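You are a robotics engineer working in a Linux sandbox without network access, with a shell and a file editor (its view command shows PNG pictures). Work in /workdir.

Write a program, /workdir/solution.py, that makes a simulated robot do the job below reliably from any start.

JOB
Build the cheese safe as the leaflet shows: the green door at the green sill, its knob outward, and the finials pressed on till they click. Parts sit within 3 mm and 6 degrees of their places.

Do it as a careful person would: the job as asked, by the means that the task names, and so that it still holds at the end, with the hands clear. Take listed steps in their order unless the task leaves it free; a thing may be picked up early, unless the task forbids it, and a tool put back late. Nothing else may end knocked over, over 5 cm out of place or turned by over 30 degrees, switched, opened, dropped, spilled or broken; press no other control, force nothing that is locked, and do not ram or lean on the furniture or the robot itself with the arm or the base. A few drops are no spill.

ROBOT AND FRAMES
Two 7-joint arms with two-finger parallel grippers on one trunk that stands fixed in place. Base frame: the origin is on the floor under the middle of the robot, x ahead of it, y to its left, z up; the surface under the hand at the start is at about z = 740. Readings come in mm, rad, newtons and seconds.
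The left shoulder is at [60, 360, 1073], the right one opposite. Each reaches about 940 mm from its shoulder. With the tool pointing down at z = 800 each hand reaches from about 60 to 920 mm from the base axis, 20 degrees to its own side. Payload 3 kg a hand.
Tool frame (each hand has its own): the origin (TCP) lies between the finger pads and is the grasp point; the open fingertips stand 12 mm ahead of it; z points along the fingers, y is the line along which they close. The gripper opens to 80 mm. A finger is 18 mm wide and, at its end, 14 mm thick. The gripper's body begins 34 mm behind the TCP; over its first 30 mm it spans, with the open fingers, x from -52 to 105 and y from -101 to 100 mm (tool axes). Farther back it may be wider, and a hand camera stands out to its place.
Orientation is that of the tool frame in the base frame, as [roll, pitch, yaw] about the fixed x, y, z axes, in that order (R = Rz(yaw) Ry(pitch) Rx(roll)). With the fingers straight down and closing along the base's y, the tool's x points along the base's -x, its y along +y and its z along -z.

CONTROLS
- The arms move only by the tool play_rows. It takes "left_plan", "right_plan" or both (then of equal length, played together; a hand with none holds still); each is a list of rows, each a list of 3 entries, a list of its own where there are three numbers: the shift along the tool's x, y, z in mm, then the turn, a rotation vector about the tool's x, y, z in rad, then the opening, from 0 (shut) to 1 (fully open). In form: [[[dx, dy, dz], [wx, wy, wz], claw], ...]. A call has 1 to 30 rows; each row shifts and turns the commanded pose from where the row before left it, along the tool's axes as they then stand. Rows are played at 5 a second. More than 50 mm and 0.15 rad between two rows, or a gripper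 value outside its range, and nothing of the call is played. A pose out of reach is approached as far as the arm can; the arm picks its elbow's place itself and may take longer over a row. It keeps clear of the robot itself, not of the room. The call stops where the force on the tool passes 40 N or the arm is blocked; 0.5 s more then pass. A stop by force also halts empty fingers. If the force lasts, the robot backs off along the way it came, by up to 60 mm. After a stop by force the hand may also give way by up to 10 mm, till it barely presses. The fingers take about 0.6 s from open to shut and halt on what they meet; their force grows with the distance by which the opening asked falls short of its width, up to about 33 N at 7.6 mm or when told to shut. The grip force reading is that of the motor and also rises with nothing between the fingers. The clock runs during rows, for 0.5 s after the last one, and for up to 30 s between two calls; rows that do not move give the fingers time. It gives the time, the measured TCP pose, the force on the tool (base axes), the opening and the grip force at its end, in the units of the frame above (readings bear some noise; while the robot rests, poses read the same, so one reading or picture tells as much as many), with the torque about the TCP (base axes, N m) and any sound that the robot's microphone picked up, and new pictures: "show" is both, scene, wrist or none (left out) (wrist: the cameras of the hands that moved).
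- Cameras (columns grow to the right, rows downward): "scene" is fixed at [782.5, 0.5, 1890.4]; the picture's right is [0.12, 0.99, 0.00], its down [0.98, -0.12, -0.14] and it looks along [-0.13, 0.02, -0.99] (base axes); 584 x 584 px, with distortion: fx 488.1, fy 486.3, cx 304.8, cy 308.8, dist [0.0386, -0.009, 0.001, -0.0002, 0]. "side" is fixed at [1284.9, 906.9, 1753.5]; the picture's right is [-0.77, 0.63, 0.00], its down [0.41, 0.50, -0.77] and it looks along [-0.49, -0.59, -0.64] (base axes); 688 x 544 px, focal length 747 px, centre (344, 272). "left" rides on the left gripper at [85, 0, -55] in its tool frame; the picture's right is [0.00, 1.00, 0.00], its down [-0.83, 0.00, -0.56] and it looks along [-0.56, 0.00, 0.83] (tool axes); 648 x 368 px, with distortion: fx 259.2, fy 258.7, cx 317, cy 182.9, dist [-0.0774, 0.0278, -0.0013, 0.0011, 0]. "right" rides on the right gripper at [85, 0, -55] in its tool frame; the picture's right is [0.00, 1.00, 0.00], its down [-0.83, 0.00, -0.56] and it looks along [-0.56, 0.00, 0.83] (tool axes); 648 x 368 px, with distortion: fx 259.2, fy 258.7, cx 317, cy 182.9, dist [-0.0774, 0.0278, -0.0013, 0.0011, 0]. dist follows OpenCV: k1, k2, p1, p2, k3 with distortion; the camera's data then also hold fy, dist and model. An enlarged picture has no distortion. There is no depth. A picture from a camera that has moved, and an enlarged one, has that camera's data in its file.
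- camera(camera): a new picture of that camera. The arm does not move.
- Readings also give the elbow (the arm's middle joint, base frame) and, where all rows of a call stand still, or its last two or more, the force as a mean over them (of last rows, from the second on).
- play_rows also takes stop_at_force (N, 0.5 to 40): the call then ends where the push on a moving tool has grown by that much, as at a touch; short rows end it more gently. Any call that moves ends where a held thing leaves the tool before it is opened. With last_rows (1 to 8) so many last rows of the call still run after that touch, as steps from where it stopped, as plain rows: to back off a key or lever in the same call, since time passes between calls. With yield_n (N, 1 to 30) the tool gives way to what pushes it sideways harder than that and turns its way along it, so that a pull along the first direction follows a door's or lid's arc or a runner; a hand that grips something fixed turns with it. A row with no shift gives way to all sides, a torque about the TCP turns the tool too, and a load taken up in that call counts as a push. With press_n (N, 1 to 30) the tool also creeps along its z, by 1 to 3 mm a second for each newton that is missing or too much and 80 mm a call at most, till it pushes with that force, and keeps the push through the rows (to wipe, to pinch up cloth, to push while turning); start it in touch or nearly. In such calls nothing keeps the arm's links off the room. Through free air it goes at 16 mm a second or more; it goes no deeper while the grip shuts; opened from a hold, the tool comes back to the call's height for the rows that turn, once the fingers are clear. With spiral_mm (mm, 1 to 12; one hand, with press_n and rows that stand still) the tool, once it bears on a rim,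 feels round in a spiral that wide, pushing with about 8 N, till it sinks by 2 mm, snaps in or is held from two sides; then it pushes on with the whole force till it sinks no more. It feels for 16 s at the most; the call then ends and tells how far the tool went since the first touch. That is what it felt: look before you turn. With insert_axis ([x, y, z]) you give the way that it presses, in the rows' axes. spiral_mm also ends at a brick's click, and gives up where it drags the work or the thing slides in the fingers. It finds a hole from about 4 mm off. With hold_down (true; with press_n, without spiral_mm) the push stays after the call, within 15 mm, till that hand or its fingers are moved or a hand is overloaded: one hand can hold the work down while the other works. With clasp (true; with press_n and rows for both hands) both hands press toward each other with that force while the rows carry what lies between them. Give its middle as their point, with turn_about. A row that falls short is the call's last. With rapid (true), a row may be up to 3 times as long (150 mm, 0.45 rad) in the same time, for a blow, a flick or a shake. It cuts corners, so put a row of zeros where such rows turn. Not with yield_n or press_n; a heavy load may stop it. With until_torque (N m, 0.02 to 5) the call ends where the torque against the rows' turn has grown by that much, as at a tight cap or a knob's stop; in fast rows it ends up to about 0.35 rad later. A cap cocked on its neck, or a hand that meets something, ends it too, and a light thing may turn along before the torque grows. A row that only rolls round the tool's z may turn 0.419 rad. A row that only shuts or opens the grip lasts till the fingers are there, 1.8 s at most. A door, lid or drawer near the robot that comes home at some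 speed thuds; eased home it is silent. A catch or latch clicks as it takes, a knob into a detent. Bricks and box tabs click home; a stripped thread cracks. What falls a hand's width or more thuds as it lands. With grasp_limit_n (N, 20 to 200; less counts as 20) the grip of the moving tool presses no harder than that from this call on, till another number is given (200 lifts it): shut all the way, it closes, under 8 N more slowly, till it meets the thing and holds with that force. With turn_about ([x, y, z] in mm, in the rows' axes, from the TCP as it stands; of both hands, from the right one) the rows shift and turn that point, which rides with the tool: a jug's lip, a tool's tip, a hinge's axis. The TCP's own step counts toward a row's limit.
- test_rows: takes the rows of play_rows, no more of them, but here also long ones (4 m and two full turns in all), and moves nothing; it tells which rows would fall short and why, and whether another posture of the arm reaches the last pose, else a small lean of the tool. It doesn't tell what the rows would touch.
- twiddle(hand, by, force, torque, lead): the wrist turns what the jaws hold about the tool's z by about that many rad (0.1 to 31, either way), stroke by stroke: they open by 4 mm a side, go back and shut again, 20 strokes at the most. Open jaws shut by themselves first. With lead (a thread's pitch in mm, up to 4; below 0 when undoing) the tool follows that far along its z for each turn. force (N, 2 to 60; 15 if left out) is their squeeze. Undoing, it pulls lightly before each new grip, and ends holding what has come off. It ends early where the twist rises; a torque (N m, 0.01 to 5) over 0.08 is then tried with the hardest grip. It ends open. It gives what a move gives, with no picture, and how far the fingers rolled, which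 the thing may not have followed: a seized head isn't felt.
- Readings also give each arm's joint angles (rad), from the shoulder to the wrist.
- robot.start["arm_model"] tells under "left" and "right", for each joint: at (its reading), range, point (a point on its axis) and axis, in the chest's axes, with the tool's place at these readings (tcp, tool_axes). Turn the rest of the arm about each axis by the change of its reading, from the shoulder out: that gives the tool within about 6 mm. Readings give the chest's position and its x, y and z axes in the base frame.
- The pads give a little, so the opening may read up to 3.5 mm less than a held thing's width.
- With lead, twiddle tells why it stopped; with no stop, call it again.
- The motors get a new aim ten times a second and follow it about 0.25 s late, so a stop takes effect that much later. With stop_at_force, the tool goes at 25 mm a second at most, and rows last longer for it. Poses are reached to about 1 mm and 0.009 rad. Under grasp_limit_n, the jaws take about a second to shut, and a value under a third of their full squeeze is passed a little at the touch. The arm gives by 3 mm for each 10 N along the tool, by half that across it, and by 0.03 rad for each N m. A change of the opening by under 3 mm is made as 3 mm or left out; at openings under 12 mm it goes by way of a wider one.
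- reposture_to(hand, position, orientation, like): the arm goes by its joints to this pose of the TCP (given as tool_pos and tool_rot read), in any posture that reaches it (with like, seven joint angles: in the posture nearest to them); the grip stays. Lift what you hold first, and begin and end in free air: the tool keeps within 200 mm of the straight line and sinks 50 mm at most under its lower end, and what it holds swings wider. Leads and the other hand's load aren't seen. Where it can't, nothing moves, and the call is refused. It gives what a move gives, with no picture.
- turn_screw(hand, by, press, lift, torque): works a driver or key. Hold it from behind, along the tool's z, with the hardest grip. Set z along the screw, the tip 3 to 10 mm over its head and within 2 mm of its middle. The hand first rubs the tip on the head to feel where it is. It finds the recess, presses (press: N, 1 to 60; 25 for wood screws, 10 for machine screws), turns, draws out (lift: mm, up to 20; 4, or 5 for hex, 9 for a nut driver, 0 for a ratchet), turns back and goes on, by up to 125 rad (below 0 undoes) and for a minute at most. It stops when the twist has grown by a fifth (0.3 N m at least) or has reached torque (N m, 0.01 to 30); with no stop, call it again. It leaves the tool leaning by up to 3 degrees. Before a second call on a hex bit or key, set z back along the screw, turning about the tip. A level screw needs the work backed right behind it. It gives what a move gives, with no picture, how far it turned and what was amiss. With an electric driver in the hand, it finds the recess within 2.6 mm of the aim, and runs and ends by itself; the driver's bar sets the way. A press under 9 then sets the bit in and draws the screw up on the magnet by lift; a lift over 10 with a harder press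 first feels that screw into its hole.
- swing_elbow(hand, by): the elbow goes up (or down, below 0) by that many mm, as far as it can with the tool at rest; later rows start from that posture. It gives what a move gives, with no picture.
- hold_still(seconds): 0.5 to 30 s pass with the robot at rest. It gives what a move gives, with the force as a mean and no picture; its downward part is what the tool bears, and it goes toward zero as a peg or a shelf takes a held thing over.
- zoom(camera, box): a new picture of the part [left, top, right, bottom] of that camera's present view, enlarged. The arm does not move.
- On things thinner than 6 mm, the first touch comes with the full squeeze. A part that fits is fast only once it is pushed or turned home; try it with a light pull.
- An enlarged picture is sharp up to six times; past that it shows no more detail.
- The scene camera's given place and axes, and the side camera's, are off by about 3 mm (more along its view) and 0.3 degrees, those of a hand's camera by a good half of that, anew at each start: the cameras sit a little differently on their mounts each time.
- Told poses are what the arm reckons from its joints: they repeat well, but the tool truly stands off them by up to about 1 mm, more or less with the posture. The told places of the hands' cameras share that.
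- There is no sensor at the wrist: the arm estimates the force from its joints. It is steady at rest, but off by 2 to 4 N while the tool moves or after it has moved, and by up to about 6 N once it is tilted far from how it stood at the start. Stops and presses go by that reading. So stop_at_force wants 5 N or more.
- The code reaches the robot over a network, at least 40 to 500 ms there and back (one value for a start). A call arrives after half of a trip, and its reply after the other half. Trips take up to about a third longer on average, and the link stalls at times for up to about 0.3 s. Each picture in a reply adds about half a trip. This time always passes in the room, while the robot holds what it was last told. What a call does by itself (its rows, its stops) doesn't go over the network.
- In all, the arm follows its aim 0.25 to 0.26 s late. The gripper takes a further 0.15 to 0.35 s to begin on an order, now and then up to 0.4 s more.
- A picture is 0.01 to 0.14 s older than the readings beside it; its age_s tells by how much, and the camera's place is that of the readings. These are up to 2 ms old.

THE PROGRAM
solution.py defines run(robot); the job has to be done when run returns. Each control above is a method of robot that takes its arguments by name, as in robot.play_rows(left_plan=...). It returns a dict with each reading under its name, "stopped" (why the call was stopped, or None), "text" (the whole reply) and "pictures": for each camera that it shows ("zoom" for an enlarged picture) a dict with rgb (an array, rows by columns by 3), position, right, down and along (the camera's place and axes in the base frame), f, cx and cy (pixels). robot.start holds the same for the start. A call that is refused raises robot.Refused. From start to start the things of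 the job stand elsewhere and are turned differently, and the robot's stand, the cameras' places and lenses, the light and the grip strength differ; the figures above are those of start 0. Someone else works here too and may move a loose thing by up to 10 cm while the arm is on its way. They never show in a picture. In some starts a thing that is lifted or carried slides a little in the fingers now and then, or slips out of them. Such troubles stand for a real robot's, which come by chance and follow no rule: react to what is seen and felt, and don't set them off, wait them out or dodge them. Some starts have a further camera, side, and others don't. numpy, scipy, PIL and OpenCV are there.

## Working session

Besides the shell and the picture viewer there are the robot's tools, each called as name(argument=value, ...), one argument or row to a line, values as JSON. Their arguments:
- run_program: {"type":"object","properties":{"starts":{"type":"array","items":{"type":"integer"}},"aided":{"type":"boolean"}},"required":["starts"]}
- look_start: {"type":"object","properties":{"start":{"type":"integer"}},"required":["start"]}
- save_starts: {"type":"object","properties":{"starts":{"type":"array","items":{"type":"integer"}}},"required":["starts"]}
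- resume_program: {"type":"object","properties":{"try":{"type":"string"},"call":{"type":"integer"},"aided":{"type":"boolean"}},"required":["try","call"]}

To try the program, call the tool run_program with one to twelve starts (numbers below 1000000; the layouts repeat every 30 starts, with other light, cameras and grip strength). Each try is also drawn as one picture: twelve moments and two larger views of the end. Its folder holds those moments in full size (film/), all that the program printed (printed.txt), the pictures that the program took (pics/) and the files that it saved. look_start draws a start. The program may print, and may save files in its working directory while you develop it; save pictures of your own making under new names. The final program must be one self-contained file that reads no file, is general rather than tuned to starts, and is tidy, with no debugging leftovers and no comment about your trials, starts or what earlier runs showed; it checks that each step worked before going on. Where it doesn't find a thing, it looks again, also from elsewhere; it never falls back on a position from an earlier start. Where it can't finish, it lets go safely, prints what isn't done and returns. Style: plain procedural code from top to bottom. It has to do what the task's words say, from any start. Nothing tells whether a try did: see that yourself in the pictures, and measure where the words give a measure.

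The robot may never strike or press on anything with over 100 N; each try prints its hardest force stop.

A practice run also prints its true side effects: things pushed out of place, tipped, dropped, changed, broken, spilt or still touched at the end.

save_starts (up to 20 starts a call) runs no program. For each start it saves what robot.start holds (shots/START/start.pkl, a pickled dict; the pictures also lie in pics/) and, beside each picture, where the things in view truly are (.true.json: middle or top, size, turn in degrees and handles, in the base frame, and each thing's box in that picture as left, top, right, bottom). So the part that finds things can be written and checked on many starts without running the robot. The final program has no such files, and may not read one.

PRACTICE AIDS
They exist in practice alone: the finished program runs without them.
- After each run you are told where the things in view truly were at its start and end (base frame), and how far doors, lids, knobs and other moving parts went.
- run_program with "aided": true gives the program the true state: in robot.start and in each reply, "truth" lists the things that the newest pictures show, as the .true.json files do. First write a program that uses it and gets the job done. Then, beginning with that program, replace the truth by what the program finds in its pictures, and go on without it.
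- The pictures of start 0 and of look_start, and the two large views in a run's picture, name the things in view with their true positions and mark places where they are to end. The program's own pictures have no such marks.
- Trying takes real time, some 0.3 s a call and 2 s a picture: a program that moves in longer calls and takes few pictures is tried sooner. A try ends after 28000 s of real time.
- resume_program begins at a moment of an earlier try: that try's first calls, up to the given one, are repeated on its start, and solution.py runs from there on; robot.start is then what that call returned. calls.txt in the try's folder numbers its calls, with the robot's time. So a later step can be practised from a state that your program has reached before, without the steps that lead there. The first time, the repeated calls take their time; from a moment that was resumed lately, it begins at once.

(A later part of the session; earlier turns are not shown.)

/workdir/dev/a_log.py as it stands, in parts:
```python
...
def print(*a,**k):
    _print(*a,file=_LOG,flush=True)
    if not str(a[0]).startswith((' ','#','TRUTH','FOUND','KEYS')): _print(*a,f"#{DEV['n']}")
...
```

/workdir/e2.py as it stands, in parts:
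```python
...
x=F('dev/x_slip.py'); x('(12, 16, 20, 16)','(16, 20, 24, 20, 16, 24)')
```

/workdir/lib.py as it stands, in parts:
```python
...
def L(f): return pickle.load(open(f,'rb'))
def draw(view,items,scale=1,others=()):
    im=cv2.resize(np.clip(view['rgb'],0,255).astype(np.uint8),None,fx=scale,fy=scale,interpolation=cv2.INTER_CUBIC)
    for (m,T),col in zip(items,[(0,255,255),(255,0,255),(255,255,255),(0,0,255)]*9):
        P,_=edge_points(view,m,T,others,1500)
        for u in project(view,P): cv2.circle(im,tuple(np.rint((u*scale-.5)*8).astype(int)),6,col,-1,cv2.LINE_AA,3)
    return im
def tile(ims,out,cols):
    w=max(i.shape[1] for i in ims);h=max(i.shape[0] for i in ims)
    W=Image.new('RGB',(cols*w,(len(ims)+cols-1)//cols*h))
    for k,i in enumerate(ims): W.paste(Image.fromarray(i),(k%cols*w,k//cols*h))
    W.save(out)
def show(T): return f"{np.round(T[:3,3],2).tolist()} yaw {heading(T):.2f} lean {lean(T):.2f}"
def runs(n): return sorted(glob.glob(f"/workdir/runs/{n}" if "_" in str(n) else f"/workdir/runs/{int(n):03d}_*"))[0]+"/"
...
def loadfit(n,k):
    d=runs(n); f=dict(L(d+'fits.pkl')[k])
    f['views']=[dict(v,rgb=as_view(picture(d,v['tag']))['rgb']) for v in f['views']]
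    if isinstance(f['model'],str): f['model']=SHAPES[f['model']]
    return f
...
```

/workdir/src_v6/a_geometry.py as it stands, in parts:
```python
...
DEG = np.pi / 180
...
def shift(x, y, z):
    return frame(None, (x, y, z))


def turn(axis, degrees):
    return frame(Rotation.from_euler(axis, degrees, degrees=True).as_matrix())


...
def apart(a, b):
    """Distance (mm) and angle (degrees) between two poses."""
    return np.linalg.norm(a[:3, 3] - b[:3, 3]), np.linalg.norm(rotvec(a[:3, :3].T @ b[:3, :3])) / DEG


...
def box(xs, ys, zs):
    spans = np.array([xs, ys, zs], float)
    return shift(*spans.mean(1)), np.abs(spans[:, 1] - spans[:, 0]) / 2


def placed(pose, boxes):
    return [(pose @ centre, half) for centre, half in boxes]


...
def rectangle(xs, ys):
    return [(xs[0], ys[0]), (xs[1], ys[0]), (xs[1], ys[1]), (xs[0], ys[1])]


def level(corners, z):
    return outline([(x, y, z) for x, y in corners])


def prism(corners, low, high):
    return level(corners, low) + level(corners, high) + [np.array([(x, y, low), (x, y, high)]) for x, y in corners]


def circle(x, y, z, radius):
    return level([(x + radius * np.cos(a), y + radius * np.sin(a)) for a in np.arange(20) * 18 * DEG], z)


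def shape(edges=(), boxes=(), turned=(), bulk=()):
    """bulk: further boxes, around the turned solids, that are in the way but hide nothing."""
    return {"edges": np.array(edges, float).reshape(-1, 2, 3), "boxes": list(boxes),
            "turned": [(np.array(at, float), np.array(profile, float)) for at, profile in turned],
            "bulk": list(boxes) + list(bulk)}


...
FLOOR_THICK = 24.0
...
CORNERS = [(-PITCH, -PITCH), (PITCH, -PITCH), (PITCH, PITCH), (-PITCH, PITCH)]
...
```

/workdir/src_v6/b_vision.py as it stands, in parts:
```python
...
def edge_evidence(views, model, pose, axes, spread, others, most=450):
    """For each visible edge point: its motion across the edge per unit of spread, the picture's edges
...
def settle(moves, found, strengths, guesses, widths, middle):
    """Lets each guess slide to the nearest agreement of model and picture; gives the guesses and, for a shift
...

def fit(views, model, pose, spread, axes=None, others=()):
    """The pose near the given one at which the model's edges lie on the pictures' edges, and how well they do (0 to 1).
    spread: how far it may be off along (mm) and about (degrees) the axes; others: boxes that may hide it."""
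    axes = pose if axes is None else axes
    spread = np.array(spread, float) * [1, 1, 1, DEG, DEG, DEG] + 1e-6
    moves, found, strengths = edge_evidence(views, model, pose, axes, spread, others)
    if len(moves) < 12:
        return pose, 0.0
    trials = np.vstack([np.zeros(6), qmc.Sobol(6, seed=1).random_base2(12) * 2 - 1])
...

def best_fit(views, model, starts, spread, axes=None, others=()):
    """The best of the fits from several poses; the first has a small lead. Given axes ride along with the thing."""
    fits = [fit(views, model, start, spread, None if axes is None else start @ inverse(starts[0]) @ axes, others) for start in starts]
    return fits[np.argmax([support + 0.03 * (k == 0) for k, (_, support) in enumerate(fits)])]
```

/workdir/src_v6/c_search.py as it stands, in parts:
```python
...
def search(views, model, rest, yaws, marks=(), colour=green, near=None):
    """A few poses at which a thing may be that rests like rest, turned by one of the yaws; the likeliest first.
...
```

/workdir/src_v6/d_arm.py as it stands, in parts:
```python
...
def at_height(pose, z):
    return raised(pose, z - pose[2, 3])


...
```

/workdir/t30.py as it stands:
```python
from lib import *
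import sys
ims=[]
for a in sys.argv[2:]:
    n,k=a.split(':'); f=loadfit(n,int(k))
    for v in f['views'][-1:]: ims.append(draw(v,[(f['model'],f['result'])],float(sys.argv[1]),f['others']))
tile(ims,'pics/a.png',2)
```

```bash
cd /workdir && python t30.py 1.3 031_start3:13 031_start3:15 031_start3:31 031_start3:10 2>&1 | tail -3; sed -n 37,45p runs/031_start3/log.txt | cut -c1-200; sed -n 113,135p runs/031_start3/log.txt | cut -c1-200
```

```text
#66 t159 plan post 4: right c1.7 to set_in [558.0, -49.0] h135 tilt 0/0 yaw 180/90 q[0.2, 0.3, 0.1, 1.6, -0.0, 1.2, -2.8] w24
    fit5 post [17] s0.56 d[-0.6, 0.3, 0.3] r[-0.0, 0.0, 0.0] -> [774.5, -146.3, 766.1] y90.0 l0.0
    fit6 postH [18] s0.68 d[-0.7, 0.8, 1.4] r[-0.1, 0.3, -0.1] -> [557.3, -49.6, 974.1] y0.6 l0.5
    fit7 floor [18] s0.45 d[1.6, 0.7, -1.2] r[0.0, 0.0, -0.2] -> [637.1, 33.0, 762.8] y90.3 l0.0
      true#77 post [558, -47, 902] 0
    fit8 postH [19] s0.72 d[0.1, -0.1, 0.1] r[-0.1, 0.1, 0.0] -> [558.0, -47.4, 822.5] y0.0 l0.1
    fit9 floor [19] s0.43 d[-1.7, 0.7, 1.2] r[0.0, -0.0, 0.2] -> [636.3, 31.3, 763.9] y90.5 l0.0
    #80 r [557.1, -49.7, 899.6] F[0.5, -0.1, 0.8] w23.6 {'stop_at_force': 8} | stopped in row 7 (right hand): TOUCH
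    fit10 post* [20] s0.53 d[-0.0, -0.5, -0.4] r[-0.6, 0.0, -0.3] -> [557.1, -49.9, 763.6] y0.3 l0.6
#226 t469 plan post 1: right c11.5 to set_in [557.0, 111.0] h135 tilt 15/15 yaw 177/90 q[0.2, 0.1, 0.2, 1.8, 0.1, 1.4, -2.7] w24
    fit49 post [54] s0.46 d[-0.1, 0.6, -0.3] r[0.0, -0.0, 2.0] -> [564.9, -146.6, 766.3] y-0.5 l0.0
    fit50 postH [55] s0.68 d[0.2, 0.7, 0.9] r[0.1, 0.4, -0.2] -> [557.6, 110.5, 974.5] y-89.6 l0.6
    fit51 comb [55] s0.60 d[0.8, 0.6, -0.3] r[0.0, -0.0, 0.2] -> [637.2, 32.3, 763.7] y90.5 l0.0
    fit52 postH [56] s0.70 d[-0.2, 0.1, 0.0] r[0.0, 0.1, 0.0] -> [555.6, 111.5, 823.4] y-89.5 l0.2
    fit53 comb [56] s0.66 d[0.1, 0.5, -0.2] r[0.0, -0.0, -0.1] -> [636.7, 32.4, 763.5] y90.4 l0.0
    #239 r [557.3, 111.8, 899.7] F[0.6, 1.4, -0.6] w23.9 {'stop_at_force': 8} | stopped in row 7 (right hand): TOUCH
    fit54 post* [57] s0.57 d[0.4, 0.1, -0.2] r[0.1, -0.3, 0.1] -> [556.2, 111.4, 763.3] y-89.5 l0.3
#247 t513 plan post 2: left c1.0 to set_in [716.0, 113.0] h135 tilt 15/15 yaw 180/-90 q[1.1, 0.3, -0.3, 1.7, -0.1, 0.9, -2.3] w24
    fit55 post [58] s0.56 d[1.7, 0.8, 1.1] r[-0.0, 0.0, -0.3] -> [637.1, -145.3, 767.1] y89.6 l0.0
    fit56 postH [59] s0.66 d[-1.1, 0.8, 0.6] r[-0.4, 1.8, -0.2] -> [718.1, 116.6, 974.8] y-179.6 l1.6
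    fit57 comb [59] s0.51 d[0.7, -1.4, 0.9] r[-0.0, 0.0, 0.0] -> [638.0, 33.1, 764.4] y90.4 l0.0
      true#258 post [717, 110, 901] -180 t2
    fit58 postH [60] s0.65 d[0.4, -0.3, 0.2] r[0.7, 0.3, 0.0] -> [716.5, 114.4, 823.7] y-179.6 l0.5
    fit59 comb [60] s0.50 d[0.3, 0.1, 0.2] r[-0.0, 0.0, -0.1] -> [637.9, 33.5, 764.7] y90.3 l0.0
    #261 l [717.0, 114.8, 912.5] F[-0.3, 0.1, 1.6] w23.6 {'stop_at_force': 8} | stopped in row 4 (left hand): TOUCH
    fit60 postH [61] s0.69 d[-1.5, 0.1, 1.0] r[-0.5, -1.9, -0.0] -> [718.7, 108.1, 830.4] y-179.6 l2.1
    fit61 comb [61] s0.49 d[-0.0, 0.0, -0.2] r[-0.0, 0.0, -0.0] -> [637.9, 33.4, 764.5] y90.3 l0.0
    #266 l [716.8, 115.6, 900.5] F[-1.9, 0.5, 1.1] w23.6 {'stop_at_force': 8} | stopped in row 7 (left hand): TOUCH
    fit62 post* [62] s0.49 d[-0.2, -0.2, -0.4] r[-0.1, 0.2, -0.0] -> [717.7, 114.1, 764.0] y-179.7 l0.2
#273 t563 plan post 3: right c0.6 to set_in [718.0, -46.0] h135 tilt 0/0 yaw 90/0 q[0.2, 0.3, 0.1, 1.6, -0.1, 1.2, -1.2] w24
    fit63 post [63] s0.45 d[-1.0, 0.8, 0.0] r[-0.0, 0.0, -0.0] -> [704.5, -145.6, 765.8] y179.8 l0.0
    fit64 postH [64] s0.57 d[-1.9, -0.1, 1.9] r[0.2, 0.7, 0.4] -> [719.2, -46.7, 973.5] y90.0 l0.5
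```

View /workdir/pics/a.png

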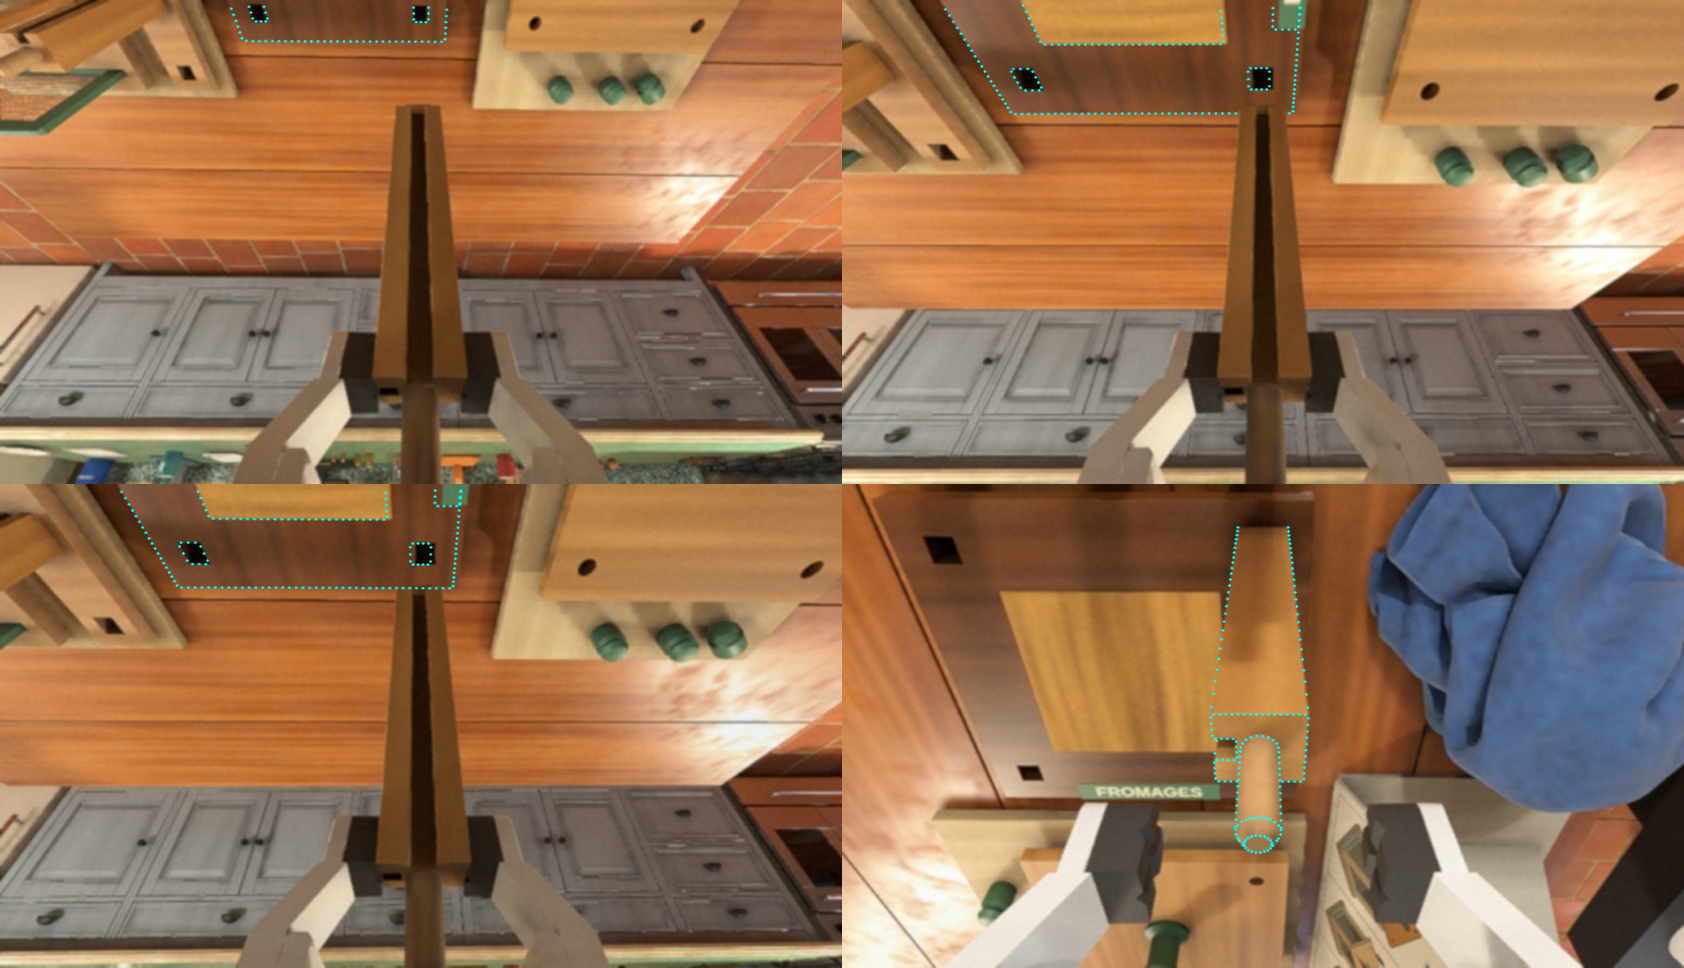

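```bash
cd /workdir && cat > t41.py <<'EOF'
from lib import *
ims=[]
for k in (15,31):
    f=loadfit('031_start3',k); v=f['views'][-1]
    true=shift(637.2,32.3,764)@turn('z',90.4)
    for T in (f['result'],true):
        im=draw(v,[(f['model'],T)],4,f['others']); ims.append(im[:400,350:1550])
    print(v['size'],v['f'],v['pose'][:3,3].round(1),show(f['pose']),show(f['result']))
    for sp_ in ((5,5,2,0,0,2.5),(3,3,.5,0,0,1)):
        P,s=fit(f['views'],f['model'],true,sp_,None,f['others']); print(show(P),s)
tile(ims,'pics/a.png',1)
EOF
python t41.py
```

```text
[648 372] [250.9 250.9] [617.5 112.2 990.1] [637.13, 31.55, 763.26] yaw 90.53 lean 0.00 [639.1, 28.8, 761.24] yaw 90.40 lean 0.00
[637.64, 31.95, 764.65] yaw 90.20 lean 0.00 0.6051439074490925
[637.8, 31.84, 764.25] yaw 90.21 lean 0.00 0.5664665855752724
[648 372] [251.1 251.1] [ 617.3  106.1 1000.9] [639.4, 28.16, 760.29] yaw 90.38 lean 0.00 [639.3, 27.71, 759.88] yaw 90.41 lean 0.00
[637.42, 31.47, 764.52] yaw 90.22 lean 0.00 0.556218462785599
[637.56, 31.35, 764.18] yaw 90.25 lean 0.00 0.574258670127679
```

View /workdir/pics/a.png

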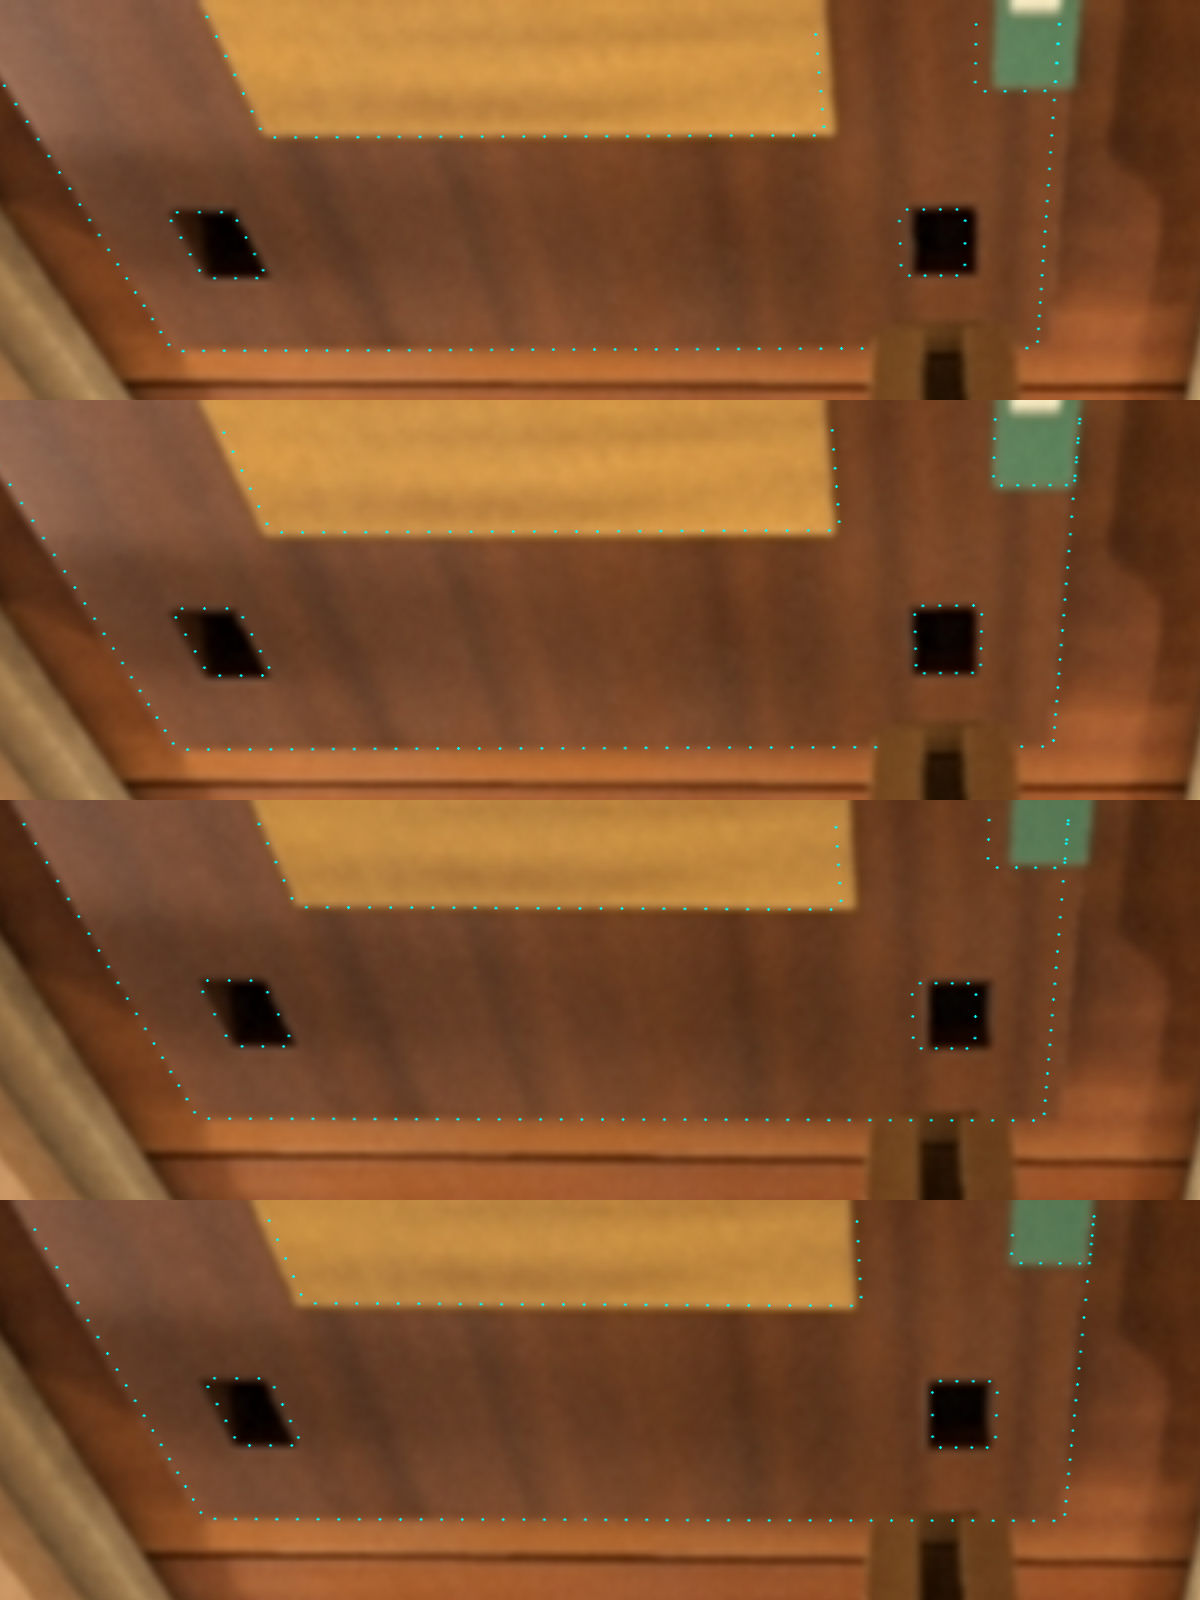

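```bash
cd /workdir && cat > t42.py <<'EOF'
from lib import *
f=loadfit('031_start3',15); views,model,pose,spread,others=f['views'],f['model'],f['pose'],f['spread'],f['others']
axes=pose
spread = np.array(spread, float) * [1, 1, 1, DEG, DEG, DEG] + 1e-6
moves, found, strengths = edge_evidence(views, model, pose, axes, spread, others)
trials = np.vstack([np.zeros(6), qmc.Sobol(6, seed=1).random_base2(12) * 2 - 1])
sizes = np.sqrt((moves ** 2).mean(0)); print(len(moves),sizes)
width = 1.5
while np.prod(np.maximum(sizes / width, 1)) > len(trials) / 4: width *= 1.15
print(width)
few = np.linspace(0, len(moves) - 1, min(len(moves), 250)).astype(int)
grid = np.arange(-200, 201) * width / 4
table = (strengths[few, :, None] * np.exp(-0.5 * ((found[few, :, None] - grid) / width) ** 2)).max(1)
cells = np.clip(np.rint(trials @ moves[few].T * 4 / width).astype(int) + 200, 0, 400)
best = np.argsort(-table[np.arange(len(few)), cells].mean(1))[:40]
widths = np.concatenate([np.geomspace(width, 1.2, 8), [1.2, 1.2]])
guesses, support = settle(moves[few], found[few], strengths[few], np.vstack([trials[best], trials[:1]]), widths, 0)
sc=support.mean(1) - 0.01 * (guesses ** 2).sum(1)
seen=set()
for i in list(np.argsort(-sc))+[40]:
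    key=tuple((guesses[i]*spread)[:3].round(0))
    if key in seen and i!=40: continue
    seen.add(key); print(i,(guesses[i]*spread)[:3].round(1),support[i].round(2),sc[i].round(3))
EOF
python t42.py
```

```text
159 [8.18762053e+00 8.90870607e+00 2.16253061e+00 8.62244415e-05
 8.59412432e-05 6.60537052e+00]
1.5
38 [-2.7 -1.9 -2. ] [0.36 0.81 0.77] 0.632
30 [ 0.4 -0.6  1.4] [0.63 0.6  0.61] 0.607
40 [ 0.4 -0.5  1.4] [0.63 0.59 0.61] 0.604
23 [ 0.4 -0.4  1.4] [0.63 0.56 0.61] 0.597
8 [-0.9 -1.1  0.1] [0.39 0.69 0.67] 0.581
39 [ 0.7 -2.  -2.1] [0.38 0.82 0.54] 0.566
40 [ 0.4 -0.5  1.4] [0.63 0.59 0.61] 0.604
```

```bash
cd /workdir && cat > t43.py <<'EOF'
from lib import *
import lib
F=[]
for s in (0,1,2,3,4,5,6,18):
    n=f'031_start{s}'; fs=L(runs(n)+'fits.pkl')
    ks=[k for k,f in enumerate(fs) if len(f['views'])==1 and tuple(f['spread'])==(5,5,2,0,0,2.5) and abs(f['result'][2,3]-764)<5][:6]
    for k in ks:
        f=loadfit(n,k); f['extra']=[b for b in (f['model']['bulk'][1:])]; F.append(f)
print(len(F))
def model(inl=58,inz=0,mor=7.25,s0=89,sw=50,sz=.2,out=105):
    return shape(prism(rectangle((-out, out), (-out, out)), -FLOOR_THICK, 0) + level(rectangle((-inl, inl), (-inl, inl)), inz)
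    + level(rectangle((s0, out), (-sw, sw)), sz)
    + [e for x, y in CORNERS for e in level(rectangle((x - mor, x + mor), (y - mor, y + mor)), 0)],
    [box((-out, out), (-out, out), (-FLOOR_THICK, 0))])
def score(**k):
    m=model(**k); r=[]
    for f in F:
        P,s=fit(f['views'],m,at_height(f['result'],764),(2,2,1,0,0,1),None,list(f['others'])+placed(f['result'],f['extra'])); r.append((s,P[2,3]))
    r=np.array(r); return r[:,0].mean().round(3),r[:,1].mean().round(2),r[:,1].std().round(2)
for k in ({},{'inz':.5},{'inz':1},{'inz':1.5},{'inl':57.5},{'inl':58.5},{'mor':7},{'mor':7.5},{'s0':88},{'s0':90},{'sw':49},{'sw':51},{'sz':.8},{'out':104.5},{'out':105.5}):
    print(k,score(**k),flush=True)
EOF
python t43.py
```

```text
48
{} (np.float64(0.571), np.float64(764.14), np.float64(0.32))
{'inz': 0.5} (np.float64(0.587), np.float64(764.14), np.float64(0.33))
{'inz': 1} (np.float64(0.599), np.float64(764.1), np.float64(0.36))
{'inz': 1.5} (np.float64(0.6), np.float64(764.04), np.float64(0.38))
{'inl': 57.5} (np.float64(0.527), np.float64(764.05), np.float64(0.38))
{'inl': 58.5} (np.float64(0.577), np.float64(764.06), np.float64(0.34))
{'mor': 7} (np.float64(0.584), np.float64(764.15), np.float64(0.32))
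{'mor': 7.5} (np.float64(0.555), np.float64(764.15), np.float64(0.35))
{'s0': 88} (np.float64(0.547), np.float64(764.11), np.float64(0.32))
{'s0': 90} (np.float64(0.572), np.float64(764.12), np.float64(0.31))
{'sw': 49} (np.float64(0.561), np.float64(764.13), np.float64(0.32))
{'sw': 51} (np.float64(0.564), np.float64(764.12), np.float64(0.32))
{'sz': 0.8} (np.float64(0.57), np.float64(764.12), np.float64(0.31))
{'out': 104.5} (np.float64(0.559), np.float64(764.55), np.float64(0.44))
{'out': 105.5} (np.float64(0.538), np.float64(763.76), np.float64(0.28))
```

```bash
cd /workdir && cat > t44.py <<'EOF'
from lib import *
import lib,inspect,sys
src=open('src/b_vision.py').read(); i=src.index('def fit('); j=src.index('def best_fit')
new=src[i:j].replace('support.mean(1) - 0.01','(support.mean(1) + support.min(1)) / 2 - 0.01')
old_fit=lib.fit; exec(new,lib.__dict__); new_fit=lib.fit
for s in sys.argv[1:]:
    n=f'031_start{s}'; fs=L(runs(n)+'fits.pkl'); tot=0
    for k,f in enumerate(fs):
        if len(f['views'])>2: continue
        f=loadfit(n,k); R=[]
        for ft in (old_fit,new_fit):
            lib.fit=ft
            R.append(lib.best_fit(f['views'],f['model'],f.get('starts',[f['pose']])[:3],f['spread'],f['axes'],f['others']))
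        d=apart(R[0][0],R[1][0]); tot+=1
        if d[0]>.8 or d[1]>.8: print(s,k,fs[k]['model'] if isinstance(fs[k]['model'],str) else 'comb','prior',show(f['pose']),'| old',show(R[0][0]),round(R[0][1],2),'| new',show(R[1][0]),round(R[1][1],2),flush=True)
    print(s,'n',tot)
EOF
(python t44.py 0 1 2 3 > /tmp/o1 &) ; python t44.py 4 5 6 18 > /tmp/o2; sleep 20; cat /tmp/o1 /tmp/o2
```

```text
0 n 82
1 n 83
2 44 panel prior [653.45, -47.74, 957.19] yaw 89.71 lean 0.23 | old [652.42, -48.5, 957.43] yaw 89.80 lean 0.23 0.37 | new [651.65, -48.61, 957.0] yaw 89.84 lean 0.63 0.42
2 52 door prior [573.14, 31.5, 764.59] yaw 179.66 lean 0.00 | old [570.72, 33.22, 764.29] yaw 179.48 lean 0.76 0.51 | new [571.86, 33.17, 764.26] yaw 179.50 lean 0.27 0.56
2 n 84
3 15 comb prior [637.13, 31.55, 763.26] yaw 90.53 lean 0.00 | old [639.1, 28.8, 761.24] yaw 90.40 lean 0.00 0.37 | new [637.67, 31.92, 764.57] yaw 90.20 lean 0.00 0.6
3 16 post prior [718.71, 109.09, 827.62] yaw -179.44 lean 0.14 | old [721.08, 108.97, 827.65] yaw -179.42 lean 0.67 0.49 | new [719.8, 109.06, 827.59] yaw -179.41 lean 0.18 0.5
3 17 comb prior [639.1, 28.8, 761.24] yaw 90.40 lean 0.00 | old [639.3, 28.03, 760.26] yaw 90.47 lean 0.00 0.37 | new [637.75, 31.43, 764.02] yaw 90.24 lean 0.00 0.55
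3 22 post prior [718.32, 108.25, 820.5] yaw -179.66 lean 0.39 | old [717.36, 108.31, 820.09] yaw -179.71 lean 0.51 0.49 | new [715.25, 108.34, 820.06] yaw -179.69 lean 1.28 0.5
3 26 post prior [717.94, 108.6, 827.46] yaw -179.72 lean 0.23 | old [717.97, 108.44, 827.68] yaw -179.86 lean 0.29 0.5 | new [715.33, 108.6, 827.63] yaw -179.82 lean 1.22 0.52
3 28 post prior [718.55, 107.96, 819.88] yaw -179.27 lean 0.21 | old [718.56, 107.87, 819.58] yaw -179.35 lean 0.21 0.48 | new [715.82, 108.07, 819.44] yaw -179.27 lean 1.28 0.51
3 30 post prior [719.36, 107.52, 834.0] yaw -179.86 lean 0.30 | old [718.9, 107.34, 834.3] yaw 180.00 lean 0.30 0.52 | new [717.31, 107.33, 834.25] yaw -179.98 lean 0.73 0.53
3 56 post prior [716.28, 113.22, 975.6] yaw -179.71 lean 0.33 | old [718.13, 116.62, 974.77] yaw -179.61 lean 1.59 0.66 | new [717.04, 111.35, 973.53] yaw -179.76 lean 0.19 0.65
3 66 post prior [718.56, -47.19, 825.38] yaw 89.99 lean 0.37 | old [719.45, -47.24, 825.01] yaw 89.77 lean 0.39 0.56 | new [721.45, -47.42, 824.94] yaw 89.68 lean 1.01 0.58
3 68 post prior [718.34, -47.11, 762.84] yaw 90.31 lean 0.00 | old [717.34, -48.75, 763.25] yaw 90.64 lean 0.52 0.41 | new [717.51, -47.81, 763.17] yaw 89.51 lean 0.38 0.46
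3 80 panel prior [637.88, -48.58, 763.75] yaw -89.62 lean 0.00 | old [638.99, -51.33, 761.11] yaw -90.01 lean 0.74 0.42 | new [639.52, -48.13, 763.89] yaw -89.85 lean 0.13 0.47
3 n 113
4 5 post prior [443.33, 13.48, 824.64] yaw -86.06 lean 0.14 | old [440.45, 12.54, 825.12] yaw -85.97 lean 0.92 0.62 | new [443.14, 13.42, 824.45] yaw -86.14 lean 0.24 0.65
4 35 panel prior [447.9, -65.83, 764.16] yaw 3.71 lean 0.00 | old [448.5, -67.83, 763.87] yaw 4.52 lean 0.31 0.5 | new [448.79, -66.45, 764.34] yaw 3.77 lean 0.02 0.57
4 36 panel prior [535.64, -384.27, 752.0] yaw 0.01 lean 0.00 | old [534.25, -386.28, 752.02] yaw 0.11 lean 0.00 0.39 | new [534.24, -382.74, 752.15] yaw 0.09 lean 0.00 0.38
4 54 door prior [675.64, -384.25, 752.0] yaw 0.01 lean 0.00 | old [674.39, -388.41, 751.95] yaw 0.26 lean 0.00 0.37 | new [674.35, -383.08, 752.03] yaw 0.26 lean 0.00 0.4
4 n 89
5 3 post prior [706.52, 103.57, 975.6] yaw 177.90 lean 0.29 | old [707.67, 103.82, 974.65] yaw 177.58 lean 0.16 0.53 | new [711.16, 103.61, 975.1] yaw 177.68 lean 1.42 0.59
5 7 post prior [705.95, 104.17, 831.22] yaw 177.89 lean 0.35 | old [705.35, 104.53, 831.65] yaw 177.73 lean 0.23 0.54 | new [707.74, 104.6, 831.53] yaw 177.76 lean 0.98 0.58
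5 19 post prior [541.8, -50.52, 824.89] yaw -2.29 lean 0.26 | old [538.05, -50.14, 824.87] yaw -2.25 lean 1.05 0.72 | new [540.02, -50.47, 824.68] yaw -2.32 lean 0.45 0.76
5 n 89
6 3 floor prior [605.62, 74.97, 764.0] yaw -89.97 lean 0.00 | old [620.11, 75.82, 765.89] yaw -91.52 lean 0.00 0.44 | new [621.15, 75.79, 765.33] yaw -91.45 lean 0.00 0.46
6 n 86
18 13 post prior [522.44, 162.67, 838.75] yaw -89.19 lean 0.16 | old [520.59, 161.98, 839.3] yaw -89.17 lean 0.59 0.61 | new [525.5, 160.99, 838.42] yaw -89.49 lean 0.85 0.63
18 21 post prior [682.63, 3.38, 824.77] yaw 90.31 lean 0.36 | old [682.75, 5.57, 824.84] yaw 90.23 lean 0.68 0.59 | new [681.92, 0.37, 825.24] yaw 90.43 lean 1.26 0.64
18 60 door prior [523.35, 84.64, 956.21] yaw -179.72 lean 0.04 | old [523.29, 83.16, 956.73] yaw -179.74 lean 0.29 0.44 | new [522.84, 83.17, 954.96] yaw -179.64 lean 0.17 0.41
18 n 96
```

```bash
cd /workdir && cat > stat.py <<'EOF'
import sys,glob,re,collections
R=collections.defaultdict(list)
for d in sorted(sum([glob.glob(f'runs/{int(n):03d}_*') for n in sys.argv[1:]],[])):
    cur=None
    for l in open(d+'/log.txt'):
        m=re.search(r'plan (\w+).*to (\w+)',l)
        if m:
            cur=[0,d.split('/')[1]] ; R[m.group(1)+' '+m.group(2)].append(cur)
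        elif cur and "'stop_at_force': 8" in l: cur[0]+=1
for k,v in R.items(): print(k,sorted(collections.Counter(x[0] for x in v).items()),[x[1][4:] for x in v if x[0]>2])
EOF
mv stat.py stats_.py; python stats_.py 31
```

```text
post set_in [(1, 26), (2, 4), (5, 1), (6, 1), (17, 1)] ['start18', 'start3', 'start5']
panel set_in [(1, 22), (2, 1), (3, 1)] ['start4']
door set_in [(1, 7), (2, 1)] []
roof set_in [(1, 7), (3, 1)] ['start1']
finial set_in [(1, 32)] []
finial set_down [(0, 5), (1, 9)] []
```

```bash
cd /workdir && cat > t45.py <<'EOF'
from lib import *
import lib,sys
F=[]
for s in (0,1,2,3,4,5,6,18):
    n=f'031_start{s}'; fs=L(runs(n)+'fits.pkl')
    for sp_,m in (((2.5,1.5,4,1,3,1),3),((6,6,2,0,0,4),2),((3,3,3,1,1,2),2)):
        ks=[k for k,f in enumerate(fs) if isinstance(f['model'],str) and f['model']=='post' and tuple(f['spread'])==sp_]
        F+=[loadfit(n,k) for k in ks[::max(1,len(ks)//m)][:m]]
print(len(F))
def model(h=12,g=3.8,d=6,lo=0,hi=140,t=7,tz=-11,r=5,top=168,ch=3,rt=3):
    return shape(
    prism([(-h, -h), (h, -h), (h, -g), (d, -g), (d, g), (h, g), (h, h), (g, h), (g, d), (-g, d), (-g, h), (-h, h)], lo, hi) + prism(rectangle((-t, t), (-t, t)), tz, lo),
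    [box((-h, d), (-h, d), (lo, hi)), box((-h, h), (-h, -g), (lo, hi)), box((-h, -g), (-h, h), (lo, hi)), box((g, h), (g, h), (lo, hi)), box((-t, t), (-t, t), (tz-1, lo))],
    [((0, 0, 0), [(r, hi), (r, top - ch), (rt, top)])])
def score(**k):
    m=model(**k); r=[]
    for f in F:
        P,s=fit(f['views'],m,f['result'],np.minimum(f['spread'],(1.5,1.5,2,.7,1,1)),f['axes'],f['others']); r.append((s,f['spread'][0]))
    r=np.array(r); return [float(r[r[:,1]==x,0].mean().round(3)) for x in (2.5,6,3)]
K=({},{'h':11.8},{'h':12.2},{'g':3.5},{'g':4.1},{'d':5.5},{'d':6.5},{'d':7},{'lo':1},{'lo':2},{'lo':-1},{'hi':139},{'hi':141},{'r':4.7},{'r':5.3},{'top':167},{'top':169},{'ch':2},{'ch':4},{'rt':2.3},{'rt':3.7},{'t':6.5},{'tz':-9})
for k in K[int(sys.argv[1])::2]:
    print(k,score(**k),flush=True)
EOF
(python t45.py 0 > /tmp/o1 &) ; python t45.py 1 > /tmp/o2; sleep 15; cat /tmp/o1 /tmp/o2
```

```text
56
{} [0.708, 0.532, 0.564]
{'h': 12.2} [0.69, 0.484, 0.541]
{'g': 4.1} [0.665, 0.5, 0.534]
{'d': 6.5} [0.7, 0.53, 0.566]
{'lo': 1} [0.709, 0.533, 0.567]
{'lo': -1} [0.7, 0.532, 0.564]
{'hi': 141} [0.693, 0.429, 0.432]
{'r': 5.3} [0.634, 0.518, 0.561]
{'top': 169} [0.714, 0.577, 0.51]
{'ch': 4} [0.702, 0.531, 0.553]
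{'rt': 3.7} [0.708, 0.496, 0.486]
{'tz': -9} [0.706, 0.532, 0.564]
56
{'h': 11.8} [0.685, 0.537, 0.548]
{'g': 3.5} [0.698, 0.541, 0.579]
{'d': 5.5} [0.7, 0.522, 0.56]
{'d': 7} [0.701, 0.517, 0.557]
{'lo': 2} [0.707, 0.532, 0.571]
{'hi': 139} [0.715, 0.579, 0.52]
{'r': 4.7} [0.636, 0.488, 0.536]
{'top': 167} [0.702, 0.432, 0.43]
{'ch': 2} [0.714, 0.636, 0.63]
{'rt': 2.3} [0.708, 0.458, 0.464]
{'t': 6.5} [0.707, 0.532, 0.564]
```

```bash
cd /workdir && cat > tune.py <<'EOF'
from lib import *
import lib,sys,inspect
def collect(kind,spreads,starts=(0,1,2,3,4,5,6,18)):
    F=[]
    for s in starts:
        n=f'031_start{s}'; fs=L(runs(n)+'fits.pkl')
        for sp_,m in spreads:
            ks=[k for k,f in enumerate(fs) if isinstance(f['model'],str) and f['model']==kind and tuple(f['spread'])[:3]==sp_]
            F+=[loadfit(n,k) for k in ks[::max(1,len(ks)//m)][:m]]
    return F
def descend(F,model,steps,rounds=3):
    p={k:v.default for k,v in inspect.signature(model).parameters.items()}
    def score(p,keep=False):
        m=model(**p); r=[]
        for f in F:
            P,s=fit(f['views'],m,f['result'],np.minimum(f['spread'],(1,1,1.5,.4,.6,.6)),f['axes'],f['others']); r.append(s)
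            if keep: f['result']=P
        return np.mean(r)
    best=score(p,True); print(len(F),best,flush=True)
    for _ in range(rounds):
        ch=0
        for k,st in steps.items():
            for sg in (1,-1):
                moved=False
                while True:
                    q=dict(p); q[k]=round(p[k]+sg*st,2); s=score(q)
                    if s>best+.0015: best,p,moved=s,q,True; ch+=1; print(' ',k,p[k],round(best,3),flush=True)
                    else: break
                if moved: best=score(p,True); break
        if not ch: break
    print(p,best)
def post(h=12,g=3.6,d=6,lo=0,hi=140,r=5,top=168,ch=2,rt=3):
    return shape(
    prism([(-h, -h), (h, -h), (h, -g), (d, -g), (d, g), (h, g), (h, h), (g, h), (g, d), (-g, d), (-g, h), (-h, h)], lo, hi) + prism(rectangle((-7, 7), (-7, 7)), -11, lo),
    [box((-h, d), (-h, d), (lo, hi)), box((-h, h), (-h, -g), (lo, hi)), box((-h, -g), (-h, h), (lo, hi)), box((g, h), (g, h), (lo, hi)), box((-7, 7), (-7, 7), (-12, lo))],
    [((0, 0, 0), [(r, hi), (r, top - ch), (rt, top)])])
def panel(t=3,w=73,lo=4,hi=134,wi=57,li=16,hj=122,te=2,we=71,top=138):
    E=(prism(rectangle((-t, t), (-w, w)), lo, hi) + prism(rectangle((-t, t), (-wi, wi)), li, hj)
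               + level(rectangle((-te, te), (-we, we)), 0) + level(rectangle((-te, te), (-we, we)), top))
    R=[box((-t, t), (-w, -wi), (lo, hi)), box((-t, t), (wi, w), (lo, hi)), box((-t, t), (-w, w), (lo, li)), box((-t, t), (-w, w), (hj, hi)), box((-0.4, 0.4), (-60, 60), (14, 124))]
    return shape(E,R)
def roof(w=105,th=12,hole=6,r0=20,z0=15,r1=13,z1=15.5,z2=44,r3=17,z3=47,r4=14.5,z4=54,r5=12,z5=55):
    return shape(prism(rectangle((-w, w), (-w, w)), 0, th) + [e for x, y in CORNERS for e in circle(x, y, th, hole)],
    [box((-w, w), (-w, w), (0, th))], [((0, 0, 0), [(r0, th), (r0, z0), (r1, z1), (r1, z2), (r3, z3), (r4, z4), (r5, z5)])])
if __name__=='__main__':
    k=sys.argv[1]
    if k=='post': descend(collect('post',(((2.5,1.5,4),3),((6,6,2),2),((3,3,3),2))),post,dict(ch=.4,rt=.3,top=.4,r=.1,g=.15,d=.3,h=.1,lo=1))
    if k=='panel': descend(collect('panel',(((10,1.5,4),2),((6,6,.5),1),((3,3,3),1))),panel,dict(t=.25,w=.5,hi=1,lo=1,wi=.5,li=.5,hj=.5,te=.4,we=1,top=.5))
    if k=='roof': descend(collect('roof',(((3,2,4),2),((6,6,2),1),((3,3,3),1))),roof,dict(w=.4,th=.5,hole=.3,r0=.4,z0=.5,r1=.3,z2=1,r3=.3,z3=.7,r4=.5,z4=.5,r5=.7,z5=.4))
EOF
export OMP_NUM_THREADS=1; (python tune.py post > /tmp/o1; python tune.py roof > /tmp/o3 ) & python tune.py panel > /tmp/o2; wait; cat /tmp/o1 /tmp/o2 /tmp/o3
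```

```text
56 0.6647781600115027
  d 6.3 0.672
{'h': 12, 'g': 3.6, 'd': 6.3, 'lo': 0, 'hi': 140, 'r': 5, 'top': 168, 'ch': 2, 'rt': 3} 0.6720036982974412
32 0.4981843503656146
{'t': 3, 'w': 73, 'lo': 4, 'hi': 134, 'wi': 57, 'li': 16, 'hj': 122, 'te': 2, 'we': 71, 'top': 138} 0.4981843503656146
32 0.5231490897539759
  w 104.6 0.562
  th 11.5 0.576
  r1 12.7 0.58
  r1 12.4 0.583
  r4 14.0 0.586
  r5 12.7 0.593
  r5 13.4 0.605
  r5 14.1 0.607
  r5 14.8 0.613
  z5 54.6 0.619
  th 11.0 0.62
{'w': 104.6, 'th': 11.0, 'hole': 6, 'r0': 20, 'z0': 15, 'r1': 12.4, 'z1': 15.5, 'z2': 44, 'r3': 17, 'z3': 47, 'r4': 14.0, 'z4': 54, 'r5': 14.8, 'z5': 54.6} 0.6202831375136569/workdir/src/b_vision.py:86: RuntimeWarning: divide by zero encountered in scalar divide
  cosine = (r0 + (r1 - r0) * (eye[2] - z0) / (z1 - z0)) / max(np.hypot(eye[0], eye[1]), 1e-6)
```

```bash
cd /workdir && cat > t46.py <<'EOF'
from tune import *
def roof2(w=104.6,hole=6,r0=20,z0=15.5,r1=12.5,z2=44.5,r3=17,z3=47.5,r5=14.5,z5=55.2):
    th=12
    return shape(prism(rectangle((-w, w), (-w, w)), 0, th) + [e for x, y in CORNERS for e in circle(x, y, th, hole)],
    [box((-w, w), (-w, w), (0, th))], [((0, 0, 0), [(r0, th), (r0, z0), (r1, z0+.5), (r1, z2), (r3, z3), (r5, z5)])])
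def finial(r0=11,z1=1.5,r1=12,z2=18,r3=9.1,z3=21,r4=11,z4=26,r5=8.1,z5=31.2,b=5.4):
    return shape(circle(0, 0, 0, b), (), [((0, 0, 0), [(r0,0),(r1,z1),(r1,z2),(r3,z3),(r4,z4),(r5,z5)])])
def rack(a=140,b=135,th=12,c=125,p0=80,p1=120,ph=26,q0=-125,q1=45,qh=28):
    return shape(prism(rectangle((-a, a), (-b, b)), 0, th) + prism(rectangle((-c, c), (p0, p1)), th, ph)
    + prism(rectangle((-c, c), (q0, q1)), th, qh),[box((-a, a), (-b, b), (0, th)), box((-c, c), (p0, p1), (0, ph)), box((-c, c), (q0, q1), (0, qh))])
if sys.argv[1]=='roof': descend(collect('roof',(((3,2,4),2),((6,6,2),1),((3,3,3),1))),roof2,dict(w=.3,hole=.3,r0=.4,z0=.5,r1=.3,z2=1,r3=.3,z3=.7,r5=.5,z5=.4))
else: descend(collect('finial',(((3,2,4),2),((6,6,2),2),((3,3,3),1))),finial,dict(r0=.3,z1=.5,r1=.15,z2=.5,r3=.3,z3=.5,r4=.2,z4=.5,r5=.4,z5=.4))
EOF
export OMP_NUM_THREADS=1; python t46.py roof > /tmp/o1 & python t46.py f > /tmp/o2; wait; cat /tmp/o1 /tmp/o2
```

```text
32 0.6327831599352465
  r1 12.2 0.635
  r5 14.0 0.637
  z5 54.8 0.65
  r1 12.5 0.653
  r1 12.8 0.658
{'w': 104.6, 'hole': 6, 'r0': 20, 'z0': 15.5, 'r1': 12.8, 'z2': 44.5, 'r3': 17, 'z3': 47.5, 'r5': 14.0, 'z5': 54.8} 0.657960377186132
40 0.6941202147681068
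{'r0': 11, 'z1': 1.5, 'r1': 12, 'z2': 18, 'r3': 9.1, 'z3': 21, 'r4': 11, 'z4': 26, 'r5': 8.1, 'z5': 31.2, 'b': 5.4} 0.6941202147681068
```

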